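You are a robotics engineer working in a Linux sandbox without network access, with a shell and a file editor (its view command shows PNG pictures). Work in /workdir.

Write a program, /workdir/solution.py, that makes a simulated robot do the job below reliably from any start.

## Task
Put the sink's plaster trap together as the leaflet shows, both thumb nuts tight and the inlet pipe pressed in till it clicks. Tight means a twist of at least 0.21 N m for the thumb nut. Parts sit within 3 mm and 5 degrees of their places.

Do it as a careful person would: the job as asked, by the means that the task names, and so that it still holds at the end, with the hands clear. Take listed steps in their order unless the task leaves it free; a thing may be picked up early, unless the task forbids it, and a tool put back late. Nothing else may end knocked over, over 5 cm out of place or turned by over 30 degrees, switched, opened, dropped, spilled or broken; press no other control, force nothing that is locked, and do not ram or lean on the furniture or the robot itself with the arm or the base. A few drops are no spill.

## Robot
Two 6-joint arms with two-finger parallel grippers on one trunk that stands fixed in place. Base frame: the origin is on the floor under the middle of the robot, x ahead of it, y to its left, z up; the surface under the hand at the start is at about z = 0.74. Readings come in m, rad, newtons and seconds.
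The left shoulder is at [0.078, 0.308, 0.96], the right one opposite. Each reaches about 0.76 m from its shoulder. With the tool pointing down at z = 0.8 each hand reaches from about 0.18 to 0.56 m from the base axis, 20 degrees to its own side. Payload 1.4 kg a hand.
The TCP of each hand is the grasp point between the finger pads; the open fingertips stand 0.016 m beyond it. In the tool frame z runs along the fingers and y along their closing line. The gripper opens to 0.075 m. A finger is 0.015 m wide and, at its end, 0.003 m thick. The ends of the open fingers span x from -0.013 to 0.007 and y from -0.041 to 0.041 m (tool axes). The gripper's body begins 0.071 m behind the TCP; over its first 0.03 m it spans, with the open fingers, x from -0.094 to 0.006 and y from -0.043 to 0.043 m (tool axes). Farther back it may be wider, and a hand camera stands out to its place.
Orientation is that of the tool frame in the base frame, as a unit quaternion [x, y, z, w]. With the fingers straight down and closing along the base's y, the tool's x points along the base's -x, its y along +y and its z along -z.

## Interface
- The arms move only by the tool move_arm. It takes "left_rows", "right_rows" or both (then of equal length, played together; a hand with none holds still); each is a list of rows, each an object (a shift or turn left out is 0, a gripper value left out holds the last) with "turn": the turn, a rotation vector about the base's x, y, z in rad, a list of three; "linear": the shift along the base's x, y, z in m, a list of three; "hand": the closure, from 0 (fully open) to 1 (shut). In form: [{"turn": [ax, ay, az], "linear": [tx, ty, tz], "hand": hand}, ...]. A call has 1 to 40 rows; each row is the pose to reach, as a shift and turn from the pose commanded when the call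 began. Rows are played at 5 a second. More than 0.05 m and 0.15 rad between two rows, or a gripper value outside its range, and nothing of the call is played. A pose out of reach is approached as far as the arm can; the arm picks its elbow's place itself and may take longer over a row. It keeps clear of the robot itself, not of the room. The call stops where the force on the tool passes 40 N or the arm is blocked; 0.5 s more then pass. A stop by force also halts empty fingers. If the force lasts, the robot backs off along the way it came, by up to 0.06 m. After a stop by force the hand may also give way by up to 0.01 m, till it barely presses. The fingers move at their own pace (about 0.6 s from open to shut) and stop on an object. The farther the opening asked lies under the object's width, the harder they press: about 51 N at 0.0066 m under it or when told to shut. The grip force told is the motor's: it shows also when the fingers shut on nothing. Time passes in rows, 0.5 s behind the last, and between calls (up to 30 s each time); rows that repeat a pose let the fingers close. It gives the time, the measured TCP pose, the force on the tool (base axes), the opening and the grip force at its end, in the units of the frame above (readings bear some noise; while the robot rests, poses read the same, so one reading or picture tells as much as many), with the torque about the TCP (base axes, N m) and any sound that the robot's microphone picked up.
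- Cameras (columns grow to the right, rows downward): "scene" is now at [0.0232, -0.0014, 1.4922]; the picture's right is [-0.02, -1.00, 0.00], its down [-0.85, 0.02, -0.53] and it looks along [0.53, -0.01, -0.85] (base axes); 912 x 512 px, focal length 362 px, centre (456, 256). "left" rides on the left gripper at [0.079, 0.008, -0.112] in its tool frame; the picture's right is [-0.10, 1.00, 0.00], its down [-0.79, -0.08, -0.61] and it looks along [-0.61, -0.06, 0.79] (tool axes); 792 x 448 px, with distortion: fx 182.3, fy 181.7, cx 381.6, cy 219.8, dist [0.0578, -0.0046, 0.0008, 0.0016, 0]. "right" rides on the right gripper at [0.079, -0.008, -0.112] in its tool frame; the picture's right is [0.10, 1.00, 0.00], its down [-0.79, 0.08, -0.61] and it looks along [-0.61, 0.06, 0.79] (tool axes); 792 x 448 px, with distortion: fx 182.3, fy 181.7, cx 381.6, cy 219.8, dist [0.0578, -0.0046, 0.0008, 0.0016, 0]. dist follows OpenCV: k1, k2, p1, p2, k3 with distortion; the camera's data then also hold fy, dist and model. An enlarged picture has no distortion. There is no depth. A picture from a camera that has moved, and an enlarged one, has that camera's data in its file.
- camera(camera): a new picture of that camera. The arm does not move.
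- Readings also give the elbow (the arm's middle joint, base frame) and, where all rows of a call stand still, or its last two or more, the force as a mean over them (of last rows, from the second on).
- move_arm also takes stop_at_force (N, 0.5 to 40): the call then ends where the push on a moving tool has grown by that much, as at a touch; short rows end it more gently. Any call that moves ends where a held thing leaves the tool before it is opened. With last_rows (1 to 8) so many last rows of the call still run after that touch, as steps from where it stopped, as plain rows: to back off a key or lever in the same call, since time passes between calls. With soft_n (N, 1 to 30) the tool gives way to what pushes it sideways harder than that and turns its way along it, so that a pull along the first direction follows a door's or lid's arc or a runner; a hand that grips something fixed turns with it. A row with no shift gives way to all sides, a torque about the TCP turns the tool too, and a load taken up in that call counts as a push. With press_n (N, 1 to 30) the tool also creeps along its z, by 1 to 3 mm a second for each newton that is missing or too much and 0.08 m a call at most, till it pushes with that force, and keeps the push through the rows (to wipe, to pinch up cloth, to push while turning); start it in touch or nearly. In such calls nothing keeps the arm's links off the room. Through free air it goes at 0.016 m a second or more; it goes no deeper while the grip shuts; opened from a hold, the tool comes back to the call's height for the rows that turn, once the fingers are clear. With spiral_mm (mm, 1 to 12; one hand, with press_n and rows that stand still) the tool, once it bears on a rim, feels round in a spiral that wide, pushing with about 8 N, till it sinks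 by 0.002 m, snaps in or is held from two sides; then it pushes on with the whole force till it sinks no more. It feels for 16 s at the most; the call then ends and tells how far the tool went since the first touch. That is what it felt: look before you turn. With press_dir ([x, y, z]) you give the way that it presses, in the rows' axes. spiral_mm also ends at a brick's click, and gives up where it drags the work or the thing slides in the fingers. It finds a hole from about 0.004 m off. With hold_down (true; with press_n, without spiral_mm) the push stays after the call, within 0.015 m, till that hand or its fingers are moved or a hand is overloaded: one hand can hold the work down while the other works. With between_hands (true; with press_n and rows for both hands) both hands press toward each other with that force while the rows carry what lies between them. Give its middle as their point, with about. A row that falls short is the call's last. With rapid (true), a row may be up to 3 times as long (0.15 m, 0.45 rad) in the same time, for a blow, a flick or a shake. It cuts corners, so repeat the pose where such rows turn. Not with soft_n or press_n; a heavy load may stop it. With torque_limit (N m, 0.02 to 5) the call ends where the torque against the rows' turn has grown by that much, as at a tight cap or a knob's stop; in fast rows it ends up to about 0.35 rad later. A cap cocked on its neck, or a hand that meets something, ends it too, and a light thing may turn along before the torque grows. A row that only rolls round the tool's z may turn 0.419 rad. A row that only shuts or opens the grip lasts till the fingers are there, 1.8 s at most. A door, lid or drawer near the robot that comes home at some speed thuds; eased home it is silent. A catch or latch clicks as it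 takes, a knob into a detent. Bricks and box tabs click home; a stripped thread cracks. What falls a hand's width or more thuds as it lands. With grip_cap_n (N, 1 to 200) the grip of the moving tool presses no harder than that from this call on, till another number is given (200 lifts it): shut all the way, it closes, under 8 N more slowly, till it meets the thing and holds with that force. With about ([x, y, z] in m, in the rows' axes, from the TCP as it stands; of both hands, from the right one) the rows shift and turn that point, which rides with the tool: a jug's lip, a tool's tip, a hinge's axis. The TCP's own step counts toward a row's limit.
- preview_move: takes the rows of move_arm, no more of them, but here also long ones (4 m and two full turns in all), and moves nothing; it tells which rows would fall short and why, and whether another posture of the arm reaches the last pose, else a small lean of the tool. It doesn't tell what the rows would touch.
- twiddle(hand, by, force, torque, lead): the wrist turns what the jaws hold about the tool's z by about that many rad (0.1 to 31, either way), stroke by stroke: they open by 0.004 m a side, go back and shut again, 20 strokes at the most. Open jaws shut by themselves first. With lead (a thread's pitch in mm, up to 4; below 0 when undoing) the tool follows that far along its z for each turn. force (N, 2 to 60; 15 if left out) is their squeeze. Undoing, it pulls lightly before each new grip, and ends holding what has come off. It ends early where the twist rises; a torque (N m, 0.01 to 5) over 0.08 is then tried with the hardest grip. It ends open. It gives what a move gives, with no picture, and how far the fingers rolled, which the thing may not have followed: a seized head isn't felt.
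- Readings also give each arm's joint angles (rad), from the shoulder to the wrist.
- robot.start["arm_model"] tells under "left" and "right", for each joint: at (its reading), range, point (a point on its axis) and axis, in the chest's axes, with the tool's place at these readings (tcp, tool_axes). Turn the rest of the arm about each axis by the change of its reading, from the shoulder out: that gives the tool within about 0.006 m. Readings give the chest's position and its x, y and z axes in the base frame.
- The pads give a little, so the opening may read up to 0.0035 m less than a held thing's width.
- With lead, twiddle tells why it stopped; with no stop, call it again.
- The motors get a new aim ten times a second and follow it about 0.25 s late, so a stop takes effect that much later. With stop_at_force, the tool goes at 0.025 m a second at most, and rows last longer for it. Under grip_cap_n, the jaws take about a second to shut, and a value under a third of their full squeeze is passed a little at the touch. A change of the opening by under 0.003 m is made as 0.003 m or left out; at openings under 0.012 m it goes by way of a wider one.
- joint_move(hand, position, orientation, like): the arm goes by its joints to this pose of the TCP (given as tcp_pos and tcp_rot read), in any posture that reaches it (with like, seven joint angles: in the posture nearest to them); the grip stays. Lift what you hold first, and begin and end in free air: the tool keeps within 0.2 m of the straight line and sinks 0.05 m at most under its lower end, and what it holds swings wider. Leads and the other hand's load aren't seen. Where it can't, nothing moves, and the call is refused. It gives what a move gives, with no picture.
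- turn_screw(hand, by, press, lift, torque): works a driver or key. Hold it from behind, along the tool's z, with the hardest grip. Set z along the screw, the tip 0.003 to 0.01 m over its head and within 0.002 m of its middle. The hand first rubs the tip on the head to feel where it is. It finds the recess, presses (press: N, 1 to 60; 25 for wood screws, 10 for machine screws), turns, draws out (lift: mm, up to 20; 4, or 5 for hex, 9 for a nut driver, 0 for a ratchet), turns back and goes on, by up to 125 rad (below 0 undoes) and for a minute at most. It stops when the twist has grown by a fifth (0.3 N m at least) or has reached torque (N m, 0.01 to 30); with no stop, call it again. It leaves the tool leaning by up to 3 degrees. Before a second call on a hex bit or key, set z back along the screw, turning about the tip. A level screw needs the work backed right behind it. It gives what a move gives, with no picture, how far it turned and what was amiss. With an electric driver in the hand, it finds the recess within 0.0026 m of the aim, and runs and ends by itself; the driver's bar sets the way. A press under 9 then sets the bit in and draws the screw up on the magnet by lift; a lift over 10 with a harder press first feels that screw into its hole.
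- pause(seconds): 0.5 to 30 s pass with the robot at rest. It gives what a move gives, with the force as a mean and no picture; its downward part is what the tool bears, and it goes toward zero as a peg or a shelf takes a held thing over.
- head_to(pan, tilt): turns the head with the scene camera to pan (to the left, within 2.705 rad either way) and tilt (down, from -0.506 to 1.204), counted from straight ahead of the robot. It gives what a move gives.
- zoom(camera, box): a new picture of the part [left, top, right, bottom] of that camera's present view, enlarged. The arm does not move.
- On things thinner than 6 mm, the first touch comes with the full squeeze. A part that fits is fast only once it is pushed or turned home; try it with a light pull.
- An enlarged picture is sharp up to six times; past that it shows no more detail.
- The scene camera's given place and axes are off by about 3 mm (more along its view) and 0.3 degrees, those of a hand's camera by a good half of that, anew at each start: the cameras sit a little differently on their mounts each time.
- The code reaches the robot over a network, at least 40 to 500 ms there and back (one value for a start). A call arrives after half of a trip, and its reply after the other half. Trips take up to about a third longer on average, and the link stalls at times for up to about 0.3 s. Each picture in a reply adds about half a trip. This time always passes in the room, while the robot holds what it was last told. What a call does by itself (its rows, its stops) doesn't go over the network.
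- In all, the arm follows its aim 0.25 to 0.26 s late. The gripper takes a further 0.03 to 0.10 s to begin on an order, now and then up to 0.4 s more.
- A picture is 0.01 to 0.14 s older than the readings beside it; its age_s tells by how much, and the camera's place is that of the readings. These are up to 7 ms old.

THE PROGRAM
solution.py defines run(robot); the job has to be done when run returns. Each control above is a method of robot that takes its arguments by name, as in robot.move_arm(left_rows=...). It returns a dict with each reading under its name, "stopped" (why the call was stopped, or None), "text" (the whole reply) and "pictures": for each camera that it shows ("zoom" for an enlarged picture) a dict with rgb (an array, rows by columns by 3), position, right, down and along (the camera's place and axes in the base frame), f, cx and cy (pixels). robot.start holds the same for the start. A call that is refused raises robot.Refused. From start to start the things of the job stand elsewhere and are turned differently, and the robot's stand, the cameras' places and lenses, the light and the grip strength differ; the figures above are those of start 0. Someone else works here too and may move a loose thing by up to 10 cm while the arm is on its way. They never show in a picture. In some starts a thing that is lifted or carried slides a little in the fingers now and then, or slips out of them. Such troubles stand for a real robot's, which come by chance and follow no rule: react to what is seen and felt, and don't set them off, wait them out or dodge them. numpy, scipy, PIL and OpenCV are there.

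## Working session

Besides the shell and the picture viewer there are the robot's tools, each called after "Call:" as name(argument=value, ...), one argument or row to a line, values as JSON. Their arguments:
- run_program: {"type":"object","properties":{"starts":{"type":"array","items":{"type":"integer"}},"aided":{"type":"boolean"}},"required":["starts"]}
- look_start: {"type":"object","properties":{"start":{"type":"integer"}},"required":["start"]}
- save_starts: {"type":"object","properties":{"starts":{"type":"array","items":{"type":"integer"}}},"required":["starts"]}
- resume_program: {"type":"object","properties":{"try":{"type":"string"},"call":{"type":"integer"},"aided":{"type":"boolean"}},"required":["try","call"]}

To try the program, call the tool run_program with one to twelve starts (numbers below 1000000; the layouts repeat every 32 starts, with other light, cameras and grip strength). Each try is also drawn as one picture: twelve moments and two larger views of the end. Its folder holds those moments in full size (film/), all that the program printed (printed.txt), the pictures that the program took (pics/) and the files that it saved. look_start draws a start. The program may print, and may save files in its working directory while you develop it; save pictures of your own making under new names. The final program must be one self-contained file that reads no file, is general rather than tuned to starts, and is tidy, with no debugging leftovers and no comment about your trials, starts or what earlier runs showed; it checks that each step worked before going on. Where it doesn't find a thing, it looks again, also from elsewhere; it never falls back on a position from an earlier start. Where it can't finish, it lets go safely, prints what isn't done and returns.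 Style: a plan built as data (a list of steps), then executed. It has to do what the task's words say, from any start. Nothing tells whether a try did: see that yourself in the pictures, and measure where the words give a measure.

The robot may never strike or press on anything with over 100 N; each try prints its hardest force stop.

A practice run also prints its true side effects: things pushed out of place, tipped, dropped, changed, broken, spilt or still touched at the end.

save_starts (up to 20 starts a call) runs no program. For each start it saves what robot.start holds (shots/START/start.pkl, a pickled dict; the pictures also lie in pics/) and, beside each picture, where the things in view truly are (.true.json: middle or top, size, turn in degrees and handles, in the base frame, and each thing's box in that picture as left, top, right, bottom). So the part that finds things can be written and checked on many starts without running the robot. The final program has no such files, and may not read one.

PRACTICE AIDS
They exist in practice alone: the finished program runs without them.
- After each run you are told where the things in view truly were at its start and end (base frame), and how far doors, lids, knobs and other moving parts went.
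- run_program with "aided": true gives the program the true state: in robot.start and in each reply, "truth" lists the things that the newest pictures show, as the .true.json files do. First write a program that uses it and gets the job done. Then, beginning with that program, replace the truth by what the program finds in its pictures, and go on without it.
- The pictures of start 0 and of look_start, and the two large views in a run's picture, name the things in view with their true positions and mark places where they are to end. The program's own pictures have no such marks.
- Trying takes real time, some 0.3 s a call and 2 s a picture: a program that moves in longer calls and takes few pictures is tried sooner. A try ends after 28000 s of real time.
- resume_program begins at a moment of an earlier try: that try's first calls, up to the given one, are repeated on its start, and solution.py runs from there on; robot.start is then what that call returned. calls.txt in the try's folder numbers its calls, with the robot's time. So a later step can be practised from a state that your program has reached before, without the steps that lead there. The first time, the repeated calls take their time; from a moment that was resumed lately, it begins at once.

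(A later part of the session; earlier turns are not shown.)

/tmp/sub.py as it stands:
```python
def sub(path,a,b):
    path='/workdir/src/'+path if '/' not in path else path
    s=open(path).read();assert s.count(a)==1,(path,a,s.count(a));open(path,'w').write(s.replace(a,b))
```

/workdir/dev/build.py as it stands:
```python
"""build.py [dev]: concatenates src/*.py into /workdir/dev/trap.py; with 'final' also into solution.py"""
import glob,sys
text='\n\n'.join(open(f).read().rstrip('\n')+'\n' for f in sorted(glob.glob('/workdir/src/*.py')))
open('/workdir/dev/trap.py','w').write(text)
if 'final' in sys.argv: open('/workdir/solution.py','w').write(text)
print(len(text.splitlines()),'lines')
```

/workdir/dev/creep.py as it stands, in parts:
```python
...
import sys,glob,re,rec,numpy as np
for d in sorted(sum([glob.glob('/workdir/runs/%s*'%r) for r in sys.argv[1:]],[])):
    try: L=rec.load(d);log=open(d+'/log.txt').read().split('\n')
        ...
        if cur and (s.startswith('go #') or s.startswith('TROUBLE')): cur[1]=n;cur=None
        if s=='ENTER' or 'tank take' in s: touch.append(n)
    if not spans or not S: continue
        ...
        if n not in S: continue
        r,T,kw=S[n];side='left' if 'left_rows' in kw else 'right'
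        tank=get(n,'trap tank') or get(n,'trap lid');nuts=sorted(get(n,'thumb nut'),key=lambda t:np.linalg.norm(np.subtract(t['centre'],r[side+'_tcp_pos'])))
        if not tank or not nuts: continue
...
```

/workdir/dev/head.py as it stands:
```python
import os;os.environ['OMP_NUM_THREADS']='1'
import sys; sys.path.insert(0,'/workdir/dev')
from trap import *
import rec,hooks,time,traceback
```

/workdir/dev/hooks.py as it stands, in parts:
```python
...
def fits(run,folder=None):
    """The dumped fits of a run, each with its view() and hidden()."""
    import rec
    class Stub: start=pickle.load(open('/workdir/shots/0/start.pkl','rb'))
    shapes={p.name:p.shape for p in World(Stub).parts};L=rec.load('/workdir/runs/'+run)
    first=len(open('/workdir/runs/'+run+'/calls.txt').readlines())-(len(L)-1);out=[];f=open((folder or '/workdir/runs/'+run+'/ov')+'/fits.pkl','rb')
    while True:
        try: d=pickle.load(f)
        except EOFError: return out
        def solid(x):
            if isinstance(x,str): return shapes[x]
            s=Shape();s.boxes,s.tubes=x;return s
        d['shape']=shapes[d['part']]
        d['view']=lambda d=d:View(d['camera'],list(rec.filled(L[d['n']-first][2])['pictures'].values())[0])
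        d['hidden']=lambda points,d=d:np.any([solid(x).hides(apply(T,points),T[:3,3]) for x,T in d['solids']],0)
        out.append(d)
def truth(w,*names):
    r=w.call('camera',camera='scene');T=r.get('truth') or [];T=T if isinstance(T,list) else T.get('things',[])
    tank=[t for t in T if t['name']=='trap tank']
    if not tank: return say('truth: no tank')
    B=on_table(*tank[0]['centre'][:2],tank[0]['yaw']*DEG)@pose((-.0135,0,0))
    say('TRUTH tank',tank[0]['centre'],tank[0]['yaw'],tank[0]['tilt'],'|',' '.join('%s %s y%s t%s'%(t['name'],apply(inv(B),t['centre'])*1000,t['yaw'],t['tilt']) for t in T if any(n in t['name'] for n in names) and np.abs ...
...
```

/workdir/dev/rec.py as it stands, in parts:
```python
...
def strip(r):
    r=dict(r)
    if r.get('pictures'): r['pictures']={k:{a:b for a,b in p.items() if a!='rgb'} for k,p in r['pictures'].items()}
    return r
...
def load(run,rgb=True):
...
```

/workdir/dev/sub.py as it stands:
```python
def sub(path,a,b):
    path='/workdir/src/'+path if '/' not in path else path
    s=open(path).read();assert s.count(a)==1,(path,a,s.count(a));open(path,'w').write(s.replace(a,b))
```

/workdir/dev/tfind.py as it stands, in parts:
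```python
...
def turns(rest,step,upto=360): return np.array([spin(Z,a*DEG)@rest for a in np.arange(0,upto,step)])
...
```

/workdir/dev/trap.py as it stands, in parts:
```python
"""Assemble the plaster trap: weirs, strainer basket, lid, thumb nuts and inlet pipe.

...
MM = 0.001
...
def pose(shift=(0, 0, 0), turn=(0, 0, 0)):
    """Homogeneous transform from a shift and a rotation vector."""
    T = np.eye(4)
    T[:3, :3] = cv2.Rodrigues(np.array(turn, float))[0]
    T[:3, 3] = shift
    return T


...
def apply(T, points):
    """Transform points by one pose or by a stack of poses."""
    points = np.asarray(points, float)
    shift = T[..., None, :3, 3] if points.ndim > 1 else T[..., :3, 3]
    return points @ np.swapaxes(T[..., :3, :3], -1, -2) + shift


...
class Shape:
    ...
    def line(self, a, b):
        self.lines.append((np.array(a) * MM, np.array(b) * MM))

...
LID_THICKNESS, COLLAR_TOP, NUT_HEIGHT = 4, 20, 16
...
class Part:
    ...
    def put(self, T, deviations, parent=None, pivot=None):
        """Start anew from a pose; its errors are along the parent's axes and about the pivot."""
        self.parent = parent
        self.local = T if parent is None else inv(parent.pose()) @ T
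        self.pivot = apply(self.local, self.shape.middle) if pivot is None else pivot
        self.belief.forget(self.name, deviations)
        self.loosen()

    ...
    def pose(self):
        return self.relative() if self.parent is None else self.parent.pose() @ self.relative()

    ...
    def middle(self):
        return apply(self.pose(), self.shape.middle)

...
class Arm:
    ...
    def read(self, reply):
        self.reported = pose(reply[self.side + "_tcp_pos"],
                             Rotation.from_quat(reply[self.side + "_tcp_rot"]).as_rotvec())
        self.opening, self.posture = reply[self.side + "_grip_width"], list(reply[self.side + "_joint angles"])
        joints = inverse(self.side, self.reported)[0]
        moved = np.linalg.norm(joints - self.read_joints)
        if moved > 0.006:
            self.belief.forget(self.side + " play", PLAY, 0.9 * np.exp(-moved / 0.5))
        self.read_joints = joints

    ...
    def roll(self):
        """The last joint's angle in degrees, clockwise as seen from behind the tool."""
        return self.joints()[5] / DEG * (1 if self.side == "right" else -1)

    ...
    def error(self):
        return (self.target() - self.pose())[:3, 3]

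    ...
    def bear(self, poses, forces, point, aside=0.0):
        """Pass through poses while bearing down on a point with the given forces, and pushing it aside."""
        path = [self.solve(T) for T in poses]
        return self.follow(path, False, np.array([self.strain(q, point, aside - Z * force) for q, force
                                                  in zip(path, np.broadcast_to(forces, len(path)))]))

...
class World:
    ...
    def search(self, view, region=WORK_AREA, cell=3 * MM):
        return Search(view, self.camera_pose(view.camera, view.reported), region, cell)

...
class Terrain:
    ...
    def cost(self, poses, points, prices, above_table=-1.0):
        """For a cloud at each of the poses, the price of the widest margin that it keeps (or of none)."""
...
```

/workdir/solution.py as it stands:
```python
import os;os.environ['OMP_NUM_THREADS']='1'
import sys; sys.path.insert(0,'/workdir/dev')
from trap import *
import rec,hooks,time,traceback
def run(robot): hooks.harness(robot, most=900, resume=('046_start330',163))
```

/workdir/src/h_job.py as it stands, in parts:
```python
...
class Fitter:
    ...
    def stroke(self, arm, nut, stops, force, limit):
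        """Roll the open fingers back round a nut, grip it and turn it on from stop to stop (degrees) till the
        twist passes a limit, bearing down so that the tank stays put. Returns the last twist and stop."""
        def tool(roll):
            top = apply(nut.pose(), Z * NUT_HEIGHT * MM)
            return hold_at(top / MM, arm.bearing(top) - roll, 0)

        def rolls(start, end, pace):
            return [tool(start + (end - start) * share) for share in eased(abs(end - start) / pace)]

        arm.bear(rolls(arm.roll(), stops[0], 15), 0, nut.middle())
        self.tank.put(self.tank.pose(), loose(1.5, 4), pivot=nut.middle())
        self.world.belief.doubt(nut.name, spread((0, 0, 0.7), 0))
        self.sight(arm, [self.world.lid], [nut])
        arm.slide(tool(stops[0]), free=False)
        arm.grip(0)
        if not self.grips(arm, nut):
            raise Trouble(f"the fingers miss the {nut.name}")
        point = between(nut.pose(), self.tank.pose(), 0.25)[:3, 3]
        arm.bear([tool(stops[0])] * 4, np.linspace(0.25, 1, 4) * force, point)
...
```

```bash
cd /workdir/dev; python3 tilt.py 049; grep "^Done\|Trying\|HOP\|FINAL" ../runs/049_start330/log.txt | cut -c1-140; grep -E "^\s+(>|STROKE|SCREW)" ../runs/049_start330/log.txt | sed 's/^ *//; s/> //; s/STROKE/|/' | tr '\n' ' ' | sed 's/SCREW/\nSCREW/g' | sed -E 's/-?[0-9]+:0//g' 
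```

```text
049_330 r#181 tilt 1 turn -2 shift 4 creep 0 tw 0.01 -0.04 | r#403 tilt 0 turn -7 shift 7 creep 0 tw 0.45 0.42 | l#631 tilt 0 turn -1 shift 1 creep 0 tw 0.40 0.52
Done: put the lid on.
HOP right first nut take(304.7 -188.8 759.5 y-30.0 t0.0) q[ 18.  23. 133.  22.  89.  48.] spare 25 -> seat (294.7 -0.1 828.2 y43.5 t0.2) q[5
Done: run the first nut down.
HOP right second nut take(433.3 -150.4 759.5 y-15.0 t0.0) q[18. 46. 91. 41. 89. 34.] spare 116 -> seat (424.3 -2.4 828.3 y11.0 t0.1) q[38. 5
Trying again: the second nut is not where it was.
HOP right second nut take(448.7 -218.5 759.5 y90.0 t0.0) q[ 18.  40. 101.  37.  89. -72.] spare 145 -> seat (424.3 -2.4 828.4 y10.9 t0.0) q[
Done: run the second nut down and tighten it.
HOP left first nut take(292.0 16.5 848.9 y-56.4 t0.0) q[52. 34. 89. 56. 90. -5.] spare 72 -> seat (293.1 14.9 828.4 y-41.4 t0.0) q[50. 34. 8
Done: tighten the first nut.
HOP right pipe take(363.0 -243.2 766.7 y75.2 t44.8) q[ -5.  36. 115.  45.  48. -95.] spare 118 -> spot (360.0 -245.0 740.0 y-105.0 t0.0) q[-
HOP right pipe take(356.6 -264.3 765.6 y74.7 t52.9) q[-16.  26. 138.  14.  37. -90.] spare 72 -> spot (360.0 -245.0 740.0 y-105.0 t0.0) q[-1
HOP right pipe take(359.4 -245.2 800.2 y15.0 t10.0) q[ 11.  33. 106.  49.  90.  -4.] spare 109 -> seat (367.7 62.3 829.5 y-56.5 t0.0) q[42. 
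Done: press the inlet pipe in.
FINAL #715

SCREW | .05 .08 .07 .07 .08 .08 .05 .07 .05 | .07 .09 .06 .05 .09 .06 .09 .06 .07 | .04 .08 .08 .08 .08 .10 .08 .05 .02 | .02 .06 .05 .09 .09 .08 .06 .06 .04 | .04 .02 .06 .08 .06 .06 .07 .03 .07 | .04 .07 .06 .08 .07 .10 .08 .04 .06 | .07 .05 .06 .08 .07 .08 .07 .08 .04 | .04 .07 .07 .07 .10 .11 .07 .09 .06 | .06 .06 .07 .12 .11 .09 .09 .05 .06 | .07 .07 .06 .09 .09 .09 .09 .08 .06 | .06 .07 .07 .11 .11 .11 .05 .13 .14 | .26 | .01 -39:-0.04 
SCREW | .06 .06 .06 .09 .07 .08 .09 .07 .08 | .04 .09 .10 .10 .09 .08 .11 .11 .09 | .04 .06 .07 .08 .10 .06 .08 .09 .09 | .04 .07 .09 .06 .09 .12 .09 .05 .10 | .06 .07 .10 .08 .06 .08 .07 .06 .10 | .02 .08 .06 .08 .08 .08 .09 .06 .09 | .02 .05 .06 .09 .09 .10 .07 .11 .07 | .04 .05 .08 .09 .09 .09 .10 .07 .06 | .04 .05 .12 .08 .07 .08 .08 .10 .12 | .07 .09 .07 .08 .08 .10 .10 .09 .08 | .05 .08 .06 .08 .08 .09 .12 .16 .14 | .21 | .16 -53:-0.05 .31 .26 .35 .35 | .34 .36 .31 .45 | .42 
SCREW | .25 | .25 .30 .40 | .52 
```

```bash
cd /workdir/dev; cat > turns.py <<'EOF'
"""turns.py RUN..: per screw hop: true total turn of the nut on the tank with the twists, for the last readings; tank creep between the hops"""
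import sys,glob,re,rec,numpy as np
for d in sorted(sum([glob.glob('/workdir/runs/%s*'%r) for r in sys.argv[1:]],[])):
    try: L=rec.load(d);log=open(d+'/log.txt').read().split('\n')
    except Exception as e: continue
    first=len(open(d+'/calls.txt').readlines())-(len(L)-1);S={}
    for k,(n,kw,r) in enumerate(L):
        T=r.get('truth') or [];T=T if isinstance(T,list) else T.get('things',[])
        if 't' in r and T: S[k+first]=(r,T,kw)
    spans=[];n=0;cur=None;touch=[]
    for l in log:
        m=re.search(r'#(\d+)',l)
        if m: n=int(m.group(1))
        s=l.strip()
        if s.startswith('HOP'): which=s.split()[2]
        if s=='SCREW': cur=[n,None,[],which];spans.append(cur)
        if cur and s.startswith('>'): cur[2].append((n,float(s.split(':')[1])))
        if cur and (s.startswith('go #') or s.startswith('TROUBLE')): cur[1]=n;cur=None
        if s in('ENTER','SCREW') or 'tank take' in s: touch.append(n)
    get=lambda k,name:[t for t in S[k][1] if t['name']==name] if k in S else []
    tot={};prev={};line=[]
    for a,b,tw,which in spans:
        b=b or n;end=min([t for t in touch if t>b]+[10000]);out=[]
        v=[(S[k][0]['t'],np.array(get(k,'trap tank')[0]['centre'])*1000) for k in range(b,min(end,b+20)) if get(k,'trap tank')]
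        for k,x in tw:
            if k not in S: continue
            r,T,kw=S[k];side='left' if 'left_rows' in kw else 'right'
            tank=get(k,'trap tank') or get(k,'trap lid');nuts=sorted(get(k,'thumb nut'),key=lambda t:np.linalg.norm(np.subtract(t['centre'],r[side+'_tcp_pos'])))
            if not tank or not nuts: continue
            ang=nuts[0]['yaw']-tank[0]['yaw'];tot[which]=tot.get(which,0)+((prev[which]-ang+90)%360-90 if which in prev else 0);prev[which]=ang;out.append((tot[which],x))
        line.append('%s %s creep %s'%(which[0],' '.join('%d:%s'%(t%1000,('%.2f'%x).replace('0.','.')) for t,x in out[-5:]),'%.0f'%np.linalg.norm(v[-1][1]-v[0][1]) if len(v)>1 else '?'))
    print(d.split('/')[-1].replace('_start','_'),' | '.join(line))
EOF
python3 turns.py 049; awk '/SCREW/{f++} f==2' ../runs/049_start330/log.txt | grep -v "\. #" | grep -B12 -A12 -e "-0.05" | cut -c1-110
```

```text
049_330 f 954:.13 974:.14 992:.26 968:.01 936:-.04 creep 0 | s 2:.34 8:.36 16:.31 22:.45 28:.42 creep 0 | f 962:.25 968:.25 976:.30 983:.40 988:.52 creep 0
      bear #586 r at [418.5 -10.2 845.1] err [-1.3 -0.5 -8.1] F [-5.8 -4.9 11.3] w 26.7
      > -69:0.21
      bear #587 r at [419.1 -11.4 847.8] err [ 0.5 -1.2  2.8] F [-3.5 -0.4  1.9] w 26.7
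      grip #588 r at [419.5 -10.9 847.9] err [ 0.9 -0.7  2.8] F [1.5 1.6 2.3] w 43.8
    STROKE
      bear #589 r at [418.9 -11.1 850.8] err [-1.  -1.5 -2.2] F [ 3.6  4.1 -0.2] w 43.8
      slide #591 r at [418.3 -13.4 849.5] err [-1.4 -1.6 -3.4] F [ 2.7  4.3 -1. ] w 43.8
      grip #592 r at [419.  -13.5 849.3] err [-0.7 -1.6 -3.7] F [0.4 1.  0.2] w 26.7
      bear #593 r at [417.3 -11.6 843.7] err [-2.3  0.1 -9.1] F [-2.1 -0.7 19.3] w 26.7
      bear #594 r at [417.7 -12.8 842.4] err [ -1.8  -0.9 -10.5] F [-3.1 -3.  19.7] w 26.6
      > -61:0.16
      bear #595 r at [417.2 -13.  841.4] err [ -2.   -1.1 -11.5] F [-3.6 -3.  18.8] w 25.8
      > -53:-0.05
      bear #596 r at [417.5 -13.5 841. ] err [ -1.4  -1.6 -11.8] F [-5.8 -4.3 18.7] w 25.1
      > -48:0.31
      bear #597 r at [417.4 -13.8 841.1] err [ -1.2  -2.  -11.7] F [-2.3 -2.1 19.7] w 25.1
      > -41:0.26
      bear #598 r at [417.2 -13.6 841.1] err [ -1.1  -1.9 -11.8] F [ 1.   3.1 21.6] w 25.1
      > -34:0.35
      bear #599 r at [416.7 -13.7 840.8] err [ -1.3  -2.1 -12. ] F [-6.5 -3.4 19.7] w 25.1
      > -27:0.35
      bear #600 r at [415.9 -13.1 845. ] err [-0.8  0.6  4.2] F [0.  0.7 6.7] w 25.1
      grip #601 r at [418.  -13.1 845.5] err [1.3 0.6 4.7] F [2.7 2.5 3.4] w 44.1
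    STROKE
      bear #602 r at [417.7 -11.7 848.6] err [-1.9 -0.1 -4.2] F [2.5 1.9 0.6] w 44.1
```

```bash
cd /workdir/dev; cat > sag.py <<'EOF'
"""sag.py RUN..: per nut: mean z error at the grips of the strokes; slide down the nut in each of the last strokes"""
import glob,re,sys,numpy as np
for d in sorted(sum([glob.glob('/workdir/runs/%s*'%r) for r in sys.argv[1:]],[])):
    log=open(d+'/log.txt').read().split('\n');nuts=[];cur=None
    for l in log:
        s=l.strip()
        if s=='SCREW': nuts.append([])
        if s=='STROKE': cur=[];nuts[-1].append(cur)
        if s.startswith('go #'): cur=None
        m=re.match(r'(grip|bear) #\d+ . at \[(.*?)\] err \[(.*?)\] F \[(.*?)\] w (\S+)',s)
        if m and cur is not None: cur.append((m.group(1),*[float(m.group(k).split()[2]) for k in (2,3,4)],float(m.group(5))))
    out=[]
    for n in nuts:
        n=[c for c in n if len(c)>5]
        if n: out.append('sag %.1f slide %s'%(np.mean([c[1][2] for c in n]),' '.join('%.1f'%(c[2][1]-c[-3][1]) for c in n[-5:])))
    print(d[-3:],' | '.join(out))
EOF
python3 sag.py 046 049
```

```text
320 sag -2.2 slide 0.9 0.8 -0.3 -0.2 1.2 | sag -3.6 slide -0.1 0.6 0.5 0.3 0.4
321 sag -4.1 slide 0.7 0.4 -0.1 0.6 0.4 | sag -2.4 slide 0.5 0.1 -0.4 0.0 1.3
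323 sag -0.3 slide 1.4 1.4 -0.2 1.3 -0.6 | sag -2.6 slide 1.3 1.5 0.4 0.1 0.3
324 sag -3.3 slide 0.5 0.3 -0.2 0.2 0.2 | sag -2.4 slide 1.5 1.3 0.8 0.6 0.4
325 sag -0.9 slide 0.1 0.2 0.2 0.2 0.7 | sag -1.7 slide 0.7 0.5 0.8 0.7 0.4
327 sag -1.3 slide -0.2 -0.2 -0.1 10.4 1.4 | sag -1.1 slide 27.0
328 sag -1.5 slide 0.1 0.4 0.1 -0.3 -0.4 | sag -4.3 slide 0.0 -0.4 -0.2 0.1 0.3
329 sag -0.4 slide 0.6 0.2 0.0 0.0 0.3 | sag -1.4 slide 0.9 0.9 0.5 0.0 0.4
330 sag -1.9 slide 0.2 0.6 0.0 0.7 1.9
331 sag -3.2 slide 1.0 1.6 0.5 1.0 0.7 | sag -1.8 slide 0.2 0.5 0.7 0.3 0.3
332 sag -2.0 slide 1.0 0.4 0.1 0.2 0.2 | sag -2.9 slide 0.9 1.0 0.3 0.5 0.3
333 sag -0.3 slide 0.0 0.5 0.2 0.3 0.8 | sag -1.0 slide 1.0 0.7 0.3 0.4 0.0
330 sag 0.2 slide 0.4 0.4 0.4 0.1 0.9 | sag -4.0 slide 0.8 0.6 2.9 2.0 1.2 | sag -1.1 slide 0.0 -0.2 0.6
```

```bash
cd /workdir/dev; python3 - <<'EOF'
from sub import sub
sub('h_job.py','''        twist passes a limit, bearing down so that the tank stays put. Returns the last twist and stop."""
        def tool(roll):
            top = apply(nut.pose(), Z * NUT_HEIGHT * MM)
''','''        twist passes a limit, bearing down so that the tank stays put. The hand's sag is made up for, lest the
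        fingertips rub on the lid. Returns the last twist and stop."""
        def tool(roll):
            top = apply(nut.pose(), Z * (NUT_HEIGHT * MM + sag))
''')
sub('h_job.py','''        arm.bear(rolls(arm.roll(), stops[0], 15), 0, nut.middle())
''','''        sag = 0.0
        arm.bear(rolls(arm.roll(), stops[0], 15), 0, nut.middle())
        sag = np.clip(arm.error()[2], 0, 4 * MM)
''')
EOF
python3 build.py; (cat head.py; echo "def run(robot): hooks.harness(robot, most=1100)") > ../solution.py
```

```text
2284 lines
```

Call:
run_program(
  starts=[320,327,334,335,336,337,338,339,340,341,342,343],
  aided=true,
)

```text
start 320: the program ran to its end; ended at 1319 s after 736 calls; force stops 0; side effects: none; picture: runs/050_start320/film.png
truly, at the start (base frame, m): trap tank middle [0.561, -0.047, 0.792], turned -87.0 degrees; tall blue weir middle [0.5, 0.15, 0.784], turned -90.0 degrees; middle yellow weir middle [0.5, 0.11, 0.779], turned -90.0 degrees; low green weir middle [0.5, 0.19, 0.774], turned -90.0 degrees; strainer basket middle [0.476, -0.218, 0.778], turned -163.0 degrees; trap lid middle [0.382, -0.042, 0.753], turned -91.0 degrees; thumb nut middle [0.394, -0.247, 0.748], turned -44.0 degrees; thumb nut middle [0.404, -0.185, 0.748], turned -117.0 degrees; inlet pipe middle [0.588, -0.231, 0.759], turned 141.0 degrees; yellow pot middle [0.4, 0.352, 0.754], turned -78.0 degrees; plaster tablet middle [0.485, 0.348, 0.75], turned -4.0 degrees
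truly, at the end (base frame, m): trap tank middle [0.412, -0.06, 0.792], turned -162.0 degrees; tall blue weir middle [0.451, -0.047, 0.782], turned -162.0 degrees; middle yellow weir middle [0.412, -0.06, 0.777], turned -162.0 degrees; low green weir middle [0.373, -0.073, 0.772], turned -162.0 degrees; strainer basket middle [0.483, -0.037, 0.782], turned -159.0 degrees; trap lid middle [0.424, -0.055, 0.837], turned -162.0 degrees; thumb nut middle [0.404, 0.005, 0.837], turned -39.0 degrees; thumb nut middle [0.444, -0.117, 0.837], turned 20.0 degrees; inlet pipe middle [0.483, -0.036, 0.858], turned 17.0 degrees; brown mailer right front ear middle [0.338, 0.499, 0.741], turned to -0.0 degrees (shut 90.0, open 0.0); brown mailer right wall top middle [0.411, 0.462, 0.741], turned to 0.0 degrees (shut 90.0, open 0.0); brown mailer front wall middle [0.336, 0.62, 0.741], turned to 0.0 degrees (shut 90.0, open 0.0); yellow pot middle [0.4, 0.352, 0.754], turned -78.0 degrees; brown mailer right inner wall middle [0.411, 0.434, 0.741], turned to 0.0 degrees (shut 90.0, open 0.0); brown mailer right outer wall middle [0.411, 0.491, 0.741], turned to -0.0 degrees (shut 90.0, open 0.0); brown mailer middle [0.411, 0.62, 0.741], turned -90.0 degrees
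truly, parts that move: brown mailer right front ear turns from 90 (shut) to 0 (open) degrees: -0 at the start, -0 to -0 on the way, -0 at the end; brown mailer right wall top turns from 90 (shut) to 0 (open) degrees: 0 at the start, 0 to 0 on the way, 0 at the end; brown mailer right inner wall turns from 90 (shut) to 0 (open) degrees: 0 at the start, 0 to 0 on the way, 0 at the end; brown mailer front wall turns from 90 (shut) to 0 (open) degrees: 0 at the start, 0 to 0 on the way, 0 at the end; brown mailer right outer wall turns from 90 (shut) to 0 (open) degrees: -0 at the start, -0 to -0 on the way, -0 at the end; brown mailer right back ear turns from 90 (shut) to 0 (open) degrees: 0 at the start, 0 to 0 on the way, 0 at the end; brown mailer right lid wing turns from 90 (shut) to 0 (open) degrees: 0 at the start, 0 to 0 on the way, 0 at the end

start 327: the program ran to its end; ended at 1445 s after 740 calls; force stops 0; side effects: none; picture: runs/050_start327/film.png
truly, at the start (base frame, m): trap tank middle [0.627, 0.002, 0.792], turned -90.0 degrees; tall blue weir middle [0.55, 0.2, 0.784], turned -90.0 degrees; middle yellow weir middle [0.55, 0.16, 0.779], turned -90.0 degrees; low green weir middle [0.55, 0.24, 0.774], turned -90.0 degrees; strainer basket middle [0.489, -0.133, 0.778], turned 160.0 degrees; trap lid middle [0.429, -0.001, 0.753], turned -180.0 degrees; thumb nut middle [0.588, -0.195, 0.748], turned -24.0 degrees; thumb nut middle [0.694, -0.196, 0.748], turned 144.0 degrees; inlet pipe middle [0.379, -0.187, 0.759], turned 180.0 degrees; yellow pot middle [0.45, 0.402, 0.754], turned -78.0 degrees; brown mailer right front ear middle [0.388, 0.549, 0.741], turned to -0.0 degrees (shut 90.0, open 0.0); brown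 mailer right inner wall middle [0.461, 0.484, 0.741], turned to 0.0 degrees (shut 90.0, open 0.0); brown mailer right wall top middle [0.461, 0.512, 0.741], turned to 0.0 degrees (shut 90.0, open 0.0); brown mailer right outer wall middle [0.461, 0.541, 0.741], turned to -0.0 degrees (shut 90.0, open 0.0); plaster tablet middle [0.535, 0.398, 0.75], turned -4.0 degrees; brown mailer front wall middle [0.386, 0.67, 0.741], turned to 0.0 degrees (shut 90.0, open 0.0)
truly, at the end (base frame, m): trap tank middle [0.433, 0.163, 0.792], turned -84.0 degrees; tall blue weir middle [0.429, 0.204, 0.782], turned -84.0 degrees; middle yellow weir middle [0.433, 0.163, 0.777], turned -84.0 degrees; low green weir middle [0.437, 0.122, 0.772], turned -84.0 degrees; strainer basket middle [0.425, 0.238, 0.782], turned 137.0 degrees; trap lid middle [0.431, 0.176, 0.837], turned -84.0 degrees; thumb nut middle [0.368, 0.169, 0.837], turned -13.0 degrees; thumb nut middle [0.495, 0.183, 0.837], turned -108.0 degrees; inlet pipe middle [0.424, 0.238, 0.858], turned -38.0 degrees; brown mailer right front ear middle [0.388, 0.549, 0.741], turned to -0.0 degrees (shut 90.0, open 0.0); yellow pot middle [0.45, 0.402, 0.754], turned -78.0 degrees; brown mailer right inner wall middle [0.461, 0.484, 0.741], turned to 0.0 degrees (shut 90.0, open 0.0); brown mailer right wall top middle [0.461, 0.512, 0.741], turned to 0.0 degrees (shut 90.0, open 0.0); brown mailer right outer wall middle [0.461, 0.541, 0.741], turned to -0.0 degrees (shut 90.0, open 0.0); brown mailer front wall middle [0.386, 0.67, 0.741], turned to 0.0 degrees (shut 90.0, open 0.0); brown mailer middle [0.461, 0.67, 0.741], turned -90.0 degrees
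truly, parts that move: brown mailer right front ear turns from 90 (shut) to 0 (open) degrees: -0 at the start, -0 to -0 on the way, -0 at the end; brown mailer right inner wall turns from 90 (shut) to 0 (open) degrees: 0 at the start, 0 to 0 on the way, 0 at the end; brown mailer right wall top turns from 90 (shut) to 0 (open) degrees: 0 at the start, 0 to 0 on the way, 0 at the end; brown mailer right outer wall turns from 90 (shut) to 0 (open) degrees: -0 at the start, -0 to -0 on the way, -0 at the end; brown mailer front wall turns from 90 (shut) to 0 (open) degrees: 0 at the start, 0 to 0 on the way, 0 at the end; brown mailer right back ear turns from 90 (shut) to 0 (open) degrees: 0 at the start, 0 to 0 on the way, 0 at the end; brown mailer right lid wing turns from 90 (shut) to 0 (open) degrees: 0 at the start, 0 to 0 on the way, 0 at the end

start 334: the program ran to its end; ended at 1342 s after 713 calls; force stops 0; side effects: none; picture: runs/050_start334/film.png
truly, at the start (base frame, m): trap tank middle [0.523, -0.061, 0.792], turned -100.0 degrees; tall blue weir middle [0.45, 0.15, 0.784], turned -90.0 degrees; middle yellow weir middle [0.45, 0.11, 0.779], turned -90.0 degrees; low green weir middle [0.45, 0.19, 0.774], turned -90.0 degrees; strainer basket middle [0.45, -0.256, 0.778], turned 76.0 degrees; trap lid middle [0.338, -0.045, 0.753], turned -90.0 degrees; thumb nut middle [0.335, -0.251, 0.748], turned -14.0 degrees; thumb nut middle [0.394, -0.194, 0.748], turned 97.0 degrees; inlet pipe middle [0.582, -0.253, 0.759], turned -114.0 degrees; yellow pot middle [0.35, 0.352, 0.754], turned -78.0 degrees; plaster tablet middle [0.435, 0.348, 0.75], turned -4.0 degrees
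truly, at the end (base frame, m): trap tank middle [0.339, -0.066, 0.792], turned -118.0 degrees; tall blue weir middle [0.358, -0.029, 0.782], turned -118.0 degrees; middle yellow weir middle [0.34, -0.066, 0.777], turned -118.0 degrees; low green weir middle [0.321, -0.102, 0.772], turned -118.0 degrees; strainer basket middle [0.374, 0.0, 0.782], turned 110.0 degrees; trap lid middle [0.345, -0.055, 0.837], turned -118.0 degrees; thumb nut middle [0.289, -0.024, 0.837], turned 112.0 degrees; thumb nut middle [0.402, -0.084, 0.837], turned -165.0 degrees; inlet pipe middle [0.374, 0.0, 0.858], turned -69.0 degrees; brown mailer right front ear middle [0.288, 0.499, 0.741], turned to -0.0 degrees (shut 90.0, open 0.0); yellow pot middle [0.35, 0.352, 0.754], turned -78.0 degrees; brown mailer right wall top middle [0.361, 0.462, 0.741], turned to 0.0 degrees (shut 90.0, open 0.0); brown mailer right inner wall middle [0.361, 0.434, 0.741], turned to 0.0 degrees (shut 90.0, open 0.0); brown mailer right outer wall middle [0.361, 0.491, 0.741], turned to -0.0 degrees (shut 90.0, open 0.0); brown mailer front wall middle [0.287, 0.62, 0.741], turned to 0.0 degrees (shut 90.0, open 0.0); brown mailer middle [0.361, 0.62, 0.741], turned -90.0 degrees
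truly, parts that move: brown mailer right front ear turns from 90 (shut) to 0 (open) degrees: -0 at the start, -0 to -0 on the way, -0 at the end; brown mailer right wall top turns from 90 (shut) to 0 (open) degrees: 0 at the start, 0 to 0 on the way, 0 at the end; brown mailer right outer wall turns from 90 (shut) to 0 (open) degrees: -0 at the start, -0 to -0 on the way, -0 at the end; brown mailer front wall turns from 90 (shut) to 0 (open) degrees: 0 at the start, 0 to 0 on the way, 0 at the end; brown mailer right inner wall turns from 90 (shut) to 0 (open) degrees: 0 at the start, 0 to 0 on the way, 0 at the end; brown mailer right lid wing turns from 90 (shut) to 0 (open) degrees: 0 at the start, 0 to 0 on the way, 0 at the end; brown mailer right back ear turns from 90 (shut) to 0 (open) degrees: 0 at the start, 0 to 0 on the way, 0 at the end

start 335: the program ran to its end; ended at 1316 s after 707 calls; force stops 0; side effects: none; picture: runs/050_start335/film.png
truly, at the start (base frame, m): trap tank middle [0.574, -0.001, 0.792], turned -89.0 degrees; tall blue weir middle [0.5, 0.2, 0.784], turned -90.0 degrees; middle yellow weir middle [0.5, 0.16, 0.779], turned -90.0 degrees; low green weir middle [0.5, 0.24, 0.774], turned -90.0 degrees; strainer basket middle [0.625, -0.162, 0.778], turned 21.0 degrees; trap lid middle [0.374, 0.004, 0.753], turned -113.0 degrees; thumb nut middle [0.573, -0.228, 0.748], turned 58.0 degrees; thumb nut middle [0.506, -0.207, 0.748], turned -143.0 degrees; inlet pipe middle [0.385, -0.186, 0.759], turned 44.0 degrees; yellow pot middle [0.4, 0.402, 0.754], turned -78.0 degrees; brown mailer right front ear middle [0.338, 0.549, 0.741], turned to -0.0 degrees (shut 90.0, open 0.0); brown mailer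 right inner wall middle [0.411, 0.484, 0.741], turned to 0.0 degrees (shut 90.0, open 0.0); brown mailer right wall top middle [0.411, 0.512, 0.741], turned to 0.0 degrees (shut 90.0, open 0.0); brown mailer right outer wall middle [0.411, 0.541, 0.741], turned to -0.0 degrees (shut 90.0, open 0.0); plaster tablet middle [0.485, 0.398, 0.75], turned -4.0 degrees; brown mailer right back ear middle [0.484, 0.549, 0.741], turned to 0.0 degrees (shut 90.0, open 0.0)
truly, at the end (base frame, m): trap tank middle [0.382, 0.033, 0.792], turned -91.0 degrees; tall blue weir middle [0.383, 0.074, 0.782], turned -91.0 degrees; middle yellow weir middle [0.383, 0.034, 0.777], turned -91.0 degrees; low green weir middle [0.382, -0.007, 0.772], turned -91.0 degrees; strainer basket middle [0.384, 0.109, 0.782], turned 97.0 degrees; trap lid middle [0.382, 0.046, 0.837], turned -91.0 degrees; thumb nut middle [0.446, 0.046, 0.837], turned 113.0 degrees; thumb nut middle [0.318, 0.047, 0.837], turned -23.0 degrees; inlet pipe middle [0.382, 0.108, 0.858], turned -63.0 degrees; brown mailer right front ear middle [0.338, 0.549, 0.741], turned to -0.0 degrees (shut 90.0, open 0.0); yellow pot middle [0.4, 0.402, 0.754], turned -78.0 degrees; brown mailer right inner wall middle [0.411, 0.484, 0.741], turned to 0.0 degrees (shut 90.0, open 0.0); brown mailer right wall top middle [0.411, 0.512, 0.741], turned to 0.0 degrees (shut 90.0, open 0.0); brown mailer right outer wall middle [0.411, 0.541, 0.741], turned to -0.0 degrees (shut 90.0, open 0.0); brown mailer front wall middle [0.337, 0.67, 0.741], turned to 0.0 degrees (shut 90.0, open 0.0); plaster tablet middle [0.485, 0.398, 0.75], turned -4.0 degrees
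truly, parts that move: brown mailer right front ear turns from 90 (shut) to 0 (open) degrees: -0 at the start, -0 to -0 on the way, -0 at the end; brown mailer right inner wall turns from 90 (shut) to 0 (open) degrees: 0 at the start, 0 to 0 on the way, 0 at the end; brown mailer right wall top turns from 90 (shut) to 0 (open) degrees: 0 at the start, 0 to 0 on the way, 0 at the end; brown mailer right outer wall turns from 90 (shut) to 0 (open) degrees: -0 at the start, -0 to -0 on the way, -0 at the end; brown mailer right back ear turns from 90 (shut) to 0 (open) degrees: 0 at the start, 0 to 0 on the way, 0 at the end; brown mailer front wall turns from 90 (shut) to 0 (open) degrees: 0 at the start, 0 to 0 on the way, 0 at the end; brown mailer right lid wing turns from 90 (shut) to 0 (open) degrees: 0 at the start, 0 to 0 on the way, 0 at the end

start 336: the program ran to its end; ended at 1597 s after 726 calls; force stops 0; side effects: none; picture: runs/050_start336/film.png
truly, at the start (base frame, m): trap tank middle [0.627, -0.001, 0.792], turned -98.0 degrees; tall blue weir middle [0.55, 0.2, 0.784], turned -90.0 degrees; middle yellow weir middle [0.55, 0.16, 0.779], turned -90.0 degrees; low green weir middle [0.55, 0.24, 0.774], turned -90.0 degrees; strainer basket middle [0.561, -0.208, 0.778], turned -5.0 degrees; trap lid middle [0.422, -0.024, 0.753], turned -86.0 degrees; thumb nut middle [0.711, -0.154, 0.748], turned 78.0 degrees; thumb nut middle [0.475, -0.235, 0.748], turned 134.0 degrees; inlet pipe middle [0.356, -0.204, 0.759], turned 121.0 degrees; yellow pot middle [0.45, 0.402, 0.754], turned -78.0 degrees; brown mailer right front ear middle [0.388, 0.549, 0.741], turned to -0.0 degrees (shut 90.0, open 0.0); brown mailer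 right inner wall middle [0.461, 0.484, 0.741], turned to 0.0 degrees (shut 90.0, open 0.0); brown mailer right wall top middle [0.461, 0.512, 0.741], turned to 0.0 degrees (shut 90.0, open 0.0); brown mailer right outer wall middle [0.461, 0.541, 0.741], turned to -0.0 degrees (shut 90.0, open 0.0); plaster tablet middle [0.535, 0.398, 0.75], turned -4.0 degrees; brown mailer front wall middle [0.386, 0.67, 0.741], turned to 0.0 degrees (shut 90.0, open 0.0)
truly, at the end (base frame, m): trap tank middle [0.437, 0.218, 0.792], turned -100.0 degrees; tall blue weir middle [0.444, 0.259, 0.782], turned -100.0 degrees; middle yellow weir middle [0.437, 0.218, 0.777], turned -100.0 degrees; low green weir middle [0.43, 0.178, 0.772], turned -100.0 degrees; strainer basket middle [0.449, 0.293, 0.782], turned 62.0 degrees; trap lid middle [0.439, 0.232, 0.837], turned -100.0 degrees; thumb nut middle [0.503, 0.221, 0.837], turned 58.0 degrees; thumb nut middle [0.377, 0.242, 0.837], turned -146.0 degrees; inlet pipe middle [0.449, 0.293, 0.858], turned 140.0 degrees; brown mailer right front ear middle [0.388, 0.549, 0.741], turned to -0.0 degrees (shut 90.0, open 0.0); yellow pot middle [0.45, 0.402, 0.754], turned -78.0 degrees; brown mailer right inner wall middle [0.461, 0.484, 0.741], turned to 0.0 degrees (shut 90.0, open 0.0); brown mailer right wall top middle [0.461, 0.512, 0.741], turned to 0.0 degrees (shut 90.0, open 0.0); brown mailer right outer wall middle [0.461, 0.541, 0.741], turned to -0.0 degrees (shut 90.0, open 0.0); brown mailer front wall middle [0.386, 0.67, 0.741], turned to 0.0 degrees (shut 90.0, open 0.0); plaster tablet middle [0.535, 0.398, 0.75], turned -4.0 degrees
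truly, parts that move: brown mailer right front ear turns from 90 (shut) to 0 (open) degrees: -0 at the start, -0 to -0 on the way, -0 at the end; brown mailer right inner wall turns from 90 (shut) to 0 (open) degrees: 0 at the start, 0 to 0 on the way, 0 at the end; brown mailer right wall top turns from 90 (shut) to 0 (open) degrees: 0 at the start, 0 to 0 on the way, 0 at the end; brown mailer right outer wall turns from 90 (shut) to 0 (open) degrees: -0 at the start, -0 to -0 on the way, -0 at the end; brown mailer front wall turns from 90 (shut) to 0 (open) degrees: 0 at the start, 0 to 0 on the way, 0 at the end; brown mailer right back ear turns from 90 (shut) to 0 (open) degrees: 0 at the start, 0 to 0 on the way, 0 at the end; brown mailer right lid wing turns from 90 (shut) to 0 (open) degrees: 0 at the start, 0 to 0 on the way, 0 at the end

start 337: the program ran to its end; ended at 1434 s after 685 calls; force stops 0; side effects: none; picture: runs/050_start337/film.png
truly, at the start (base frame, m): trap tank middle [0.535, 0.011, 0.792], turned -92.0 degrees; tall blue weir middle [0.45, 0.2, 0.784], turned -90.0 degrees; middle yellow weir middle [0.45, 0.16, 0.779], turned -90.0 degrees; low green weir middle [0.45, 0.24, 0.774], turned -90.0 degrees; strainer basket middle [0.578, -0.21, 0.778], turned -176.0 degrees; trap lid middle [0.349, -0.042, 0.753], turned 90.0 degrees; thumb nut middle [0.35, -0.251, 0.748], turned 46.0 degrees; thumb nut middle [0.574, -0.147, 0.748], turned -65.0 degrees; inlet pipe middle [0.434, -0.184, 0.759], turned 155.0 degrees; yellow pot middle [0.35, 0.402, 0.754], turned -78.0 degrees; plaster tablet middle [0.435, 0.398, 0.75], turned -4.0 degrees
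truly, at the end (base frame, m): trap tank middle [0.363, -0.044, 0.792], turned -118.0 degrees; tall blue weir middle [0.383, -0.008, 0.782], turned -118.0 degrees; middle yellow weir middle [0.364, -0.044, 0.777], turned -118.0 degrees; low green weir middle [0.345, -0.081, 0.772], turned -117.0 degrees; strainer basket middle [0.399, 0.022, 0.782], turned -143.0 degrees; trap lid middle [0.369, -0.033, 0.837], turned -118.0 degrees; thumb nut middle [0.313, -0.003, 0.837], turned 133.0 degrees; thumb nut middle [0.426, -0.062, 0.837], turned 100.0 degrees; inlet pipe middle [0.398, 0.022, 0.858], turned -16.0 degrees; brown mailer right front ear middle [0.288, 0.549, 0.741], turned to -0.0 degrees (shut 90.0, open 0.0); yellow pot middle [0.35, 0.402, 0.754], turned -78.0 degrees; brown mailer right inner wall middle [0.361, 0.484, 0.741], turned to 0.0 degrees (shut 90.0, open 0.0); brown mailer right wall top middle [0.361, 0.512, 0.741], turned to 0.0 degrees (shut 90.0, open 0.0); brown mailer right outer wall middle [0.361, 0.541, 0.741], turned to -0.0 degrees (shut 90.0, open 0.0); brown mailer front wall middle [0.287, 0.67, 0.741], turned to 0.0 degrees (shut 90.0, open 0.0); plaster tablet middle [0.435, 0.398, 0.75], turned -4.0 degrees
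truly, parts that move: brown mailer right front ear turns from 90 (shut) to 0 (open) degrees: -0 at the start, -0 to -0 on the way, -0 at the end; brown mailer right inner wall turns from 90 (shut) to 0 (open) degrees: 0 at the start, 0 to 0 on the way, 0 at the end; brown mailer right wall top turns from 90 (shut) to 0 (open) degrees: 0 at the start, 0 to 0 on the way, 0 at the end; brown mailer right outer wall turns from 90 (shut) to 0 (open) degrees: -0 at the start, -0 to -0 on the way, -0 at the end; brown mailer front wall turns from 90 (shut) to 0 (open) degrees: 0 at the start, 0 to 0 on the way, 0 at the end; brown mailer right back ear turns from 90 (shut) to 0 (open) degrees: 0 at the start, 0 to 0 on the way, 0 at the end; brown mailer right lid wing turns from 90 (shut) to 0 (open) degrees: 0 at the start, 0 to 0 on the way, 0 at the end

start 338: the program ran to its end; ended at 1420 s after 687 calls; force stops 0; side effects: none; picture: runs/050_start338/film.png
truly, at the start (base frame, m): trap tank middle [0.589, -0.051, 0.792], turned -89.0 degrees; tall blue weir middle [0.5, 0.15, 0.784], turned -90.0 degrees; middle yellow weir middle [0.5, 0.11, 0.779], turned -90.0 degrees; low green weir middle [0.5, 0.19, 0.774], turned -90.0 degrees; strainer basket middle [0.557, -0.255, 0.778], turned -86.0 degrees; trap lid middle [0.382, -0.032, 0.753], turned -89.0 degrees; thumb nut middle [0.368, -0.268, 0.748], turned -144.0 degrees; thumb nut middle [0.439, -0.289, 0.748], turned -3.0 degrees; inlet pipe middle [0.419, -0.183, 0.759], turned 34.0 degrees; brown mailer right front ear middle [0.338, 0.499, 0.741], turned to -0.0 degrees (shut 90.0, open 0.0); yellow pot middle [0.4, 0.352, 0.754], turned -78.0 degrees; brown mailer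 right inner wall middle [0.411, 0.434, 0.741], turned to 0.0 degrees (shut 90.0, open 0.0); brown mailer right wall top middle [0.411, 0.462, 0.741], turned to 0.0 degrees (shut 90.0, open 0.0); brown mailer right outer wall middle [0.411, 0.491, 0.741], turned to -0.0 degrees (shut 90.0, open 0.0); plaster tablet middle [0.485, 0.348, 0.75], turned -4.0 degrees; brown mailer right back ear middle [0.484, 0.499, 0.741], turned to 0.0 degrees (shut 90.0, open 0.0)
truly, at the end (base frame, m): trap tank middle [0.391, -0.038, 0.792], turned -105.0 degrees; tall blue weir middle [0.403, 0.001, 0.782], turned -105.0 degrees; middle yellow weir middle [0.392, -0.038, 0.777], turned -105.0 degrees; low green weir middle [0.381, -0.077, 0.772], turned -105.0 degrees; strainer basket middle [0.412, 0.034, 0.782], turned -42.0 degrees; trap lid middle [0.394, -0.025, 0.837], turned -105.0 degrees; thumb nut middle [0.333, -0.008, 0.837], turned -47.0 degrees; thumb nut middle [0.457, -0.042, 0.837], turned -31.0 degrees; inlet pipe middle [0.41, 0.035, 0.858], turned 165.0 degrees; brown mailer right front ear middle [0.338, 0.499, 0.741], turned to -0.0 degrees (shut 90.0, open 0.0); brown mailer front wall middle [0.337, 0.62, 0.741], turned to 0.0 degrees (shut 90.0, open 0.0); yellow pot middle [0.4, 0.352, 0.754], turned -78.0 degrees; brown mailer right wall top middle [0.411, 0.462, 0.741], turned to 0.0 degrees (shut 90.0, open 0.0); brown mailer right inner wall middle [0.411, 0.434, 0.741], turned to 0.0 degrees (shut 90.0, open 0.0); brown mailer right outer wall middle [0.411, 0.491, 0.741], turned to -0.0 degrees (shut 90.0, open 0.0); brown mailer middle [0.411, 0.62, 0.741], turned -90.0 degrees
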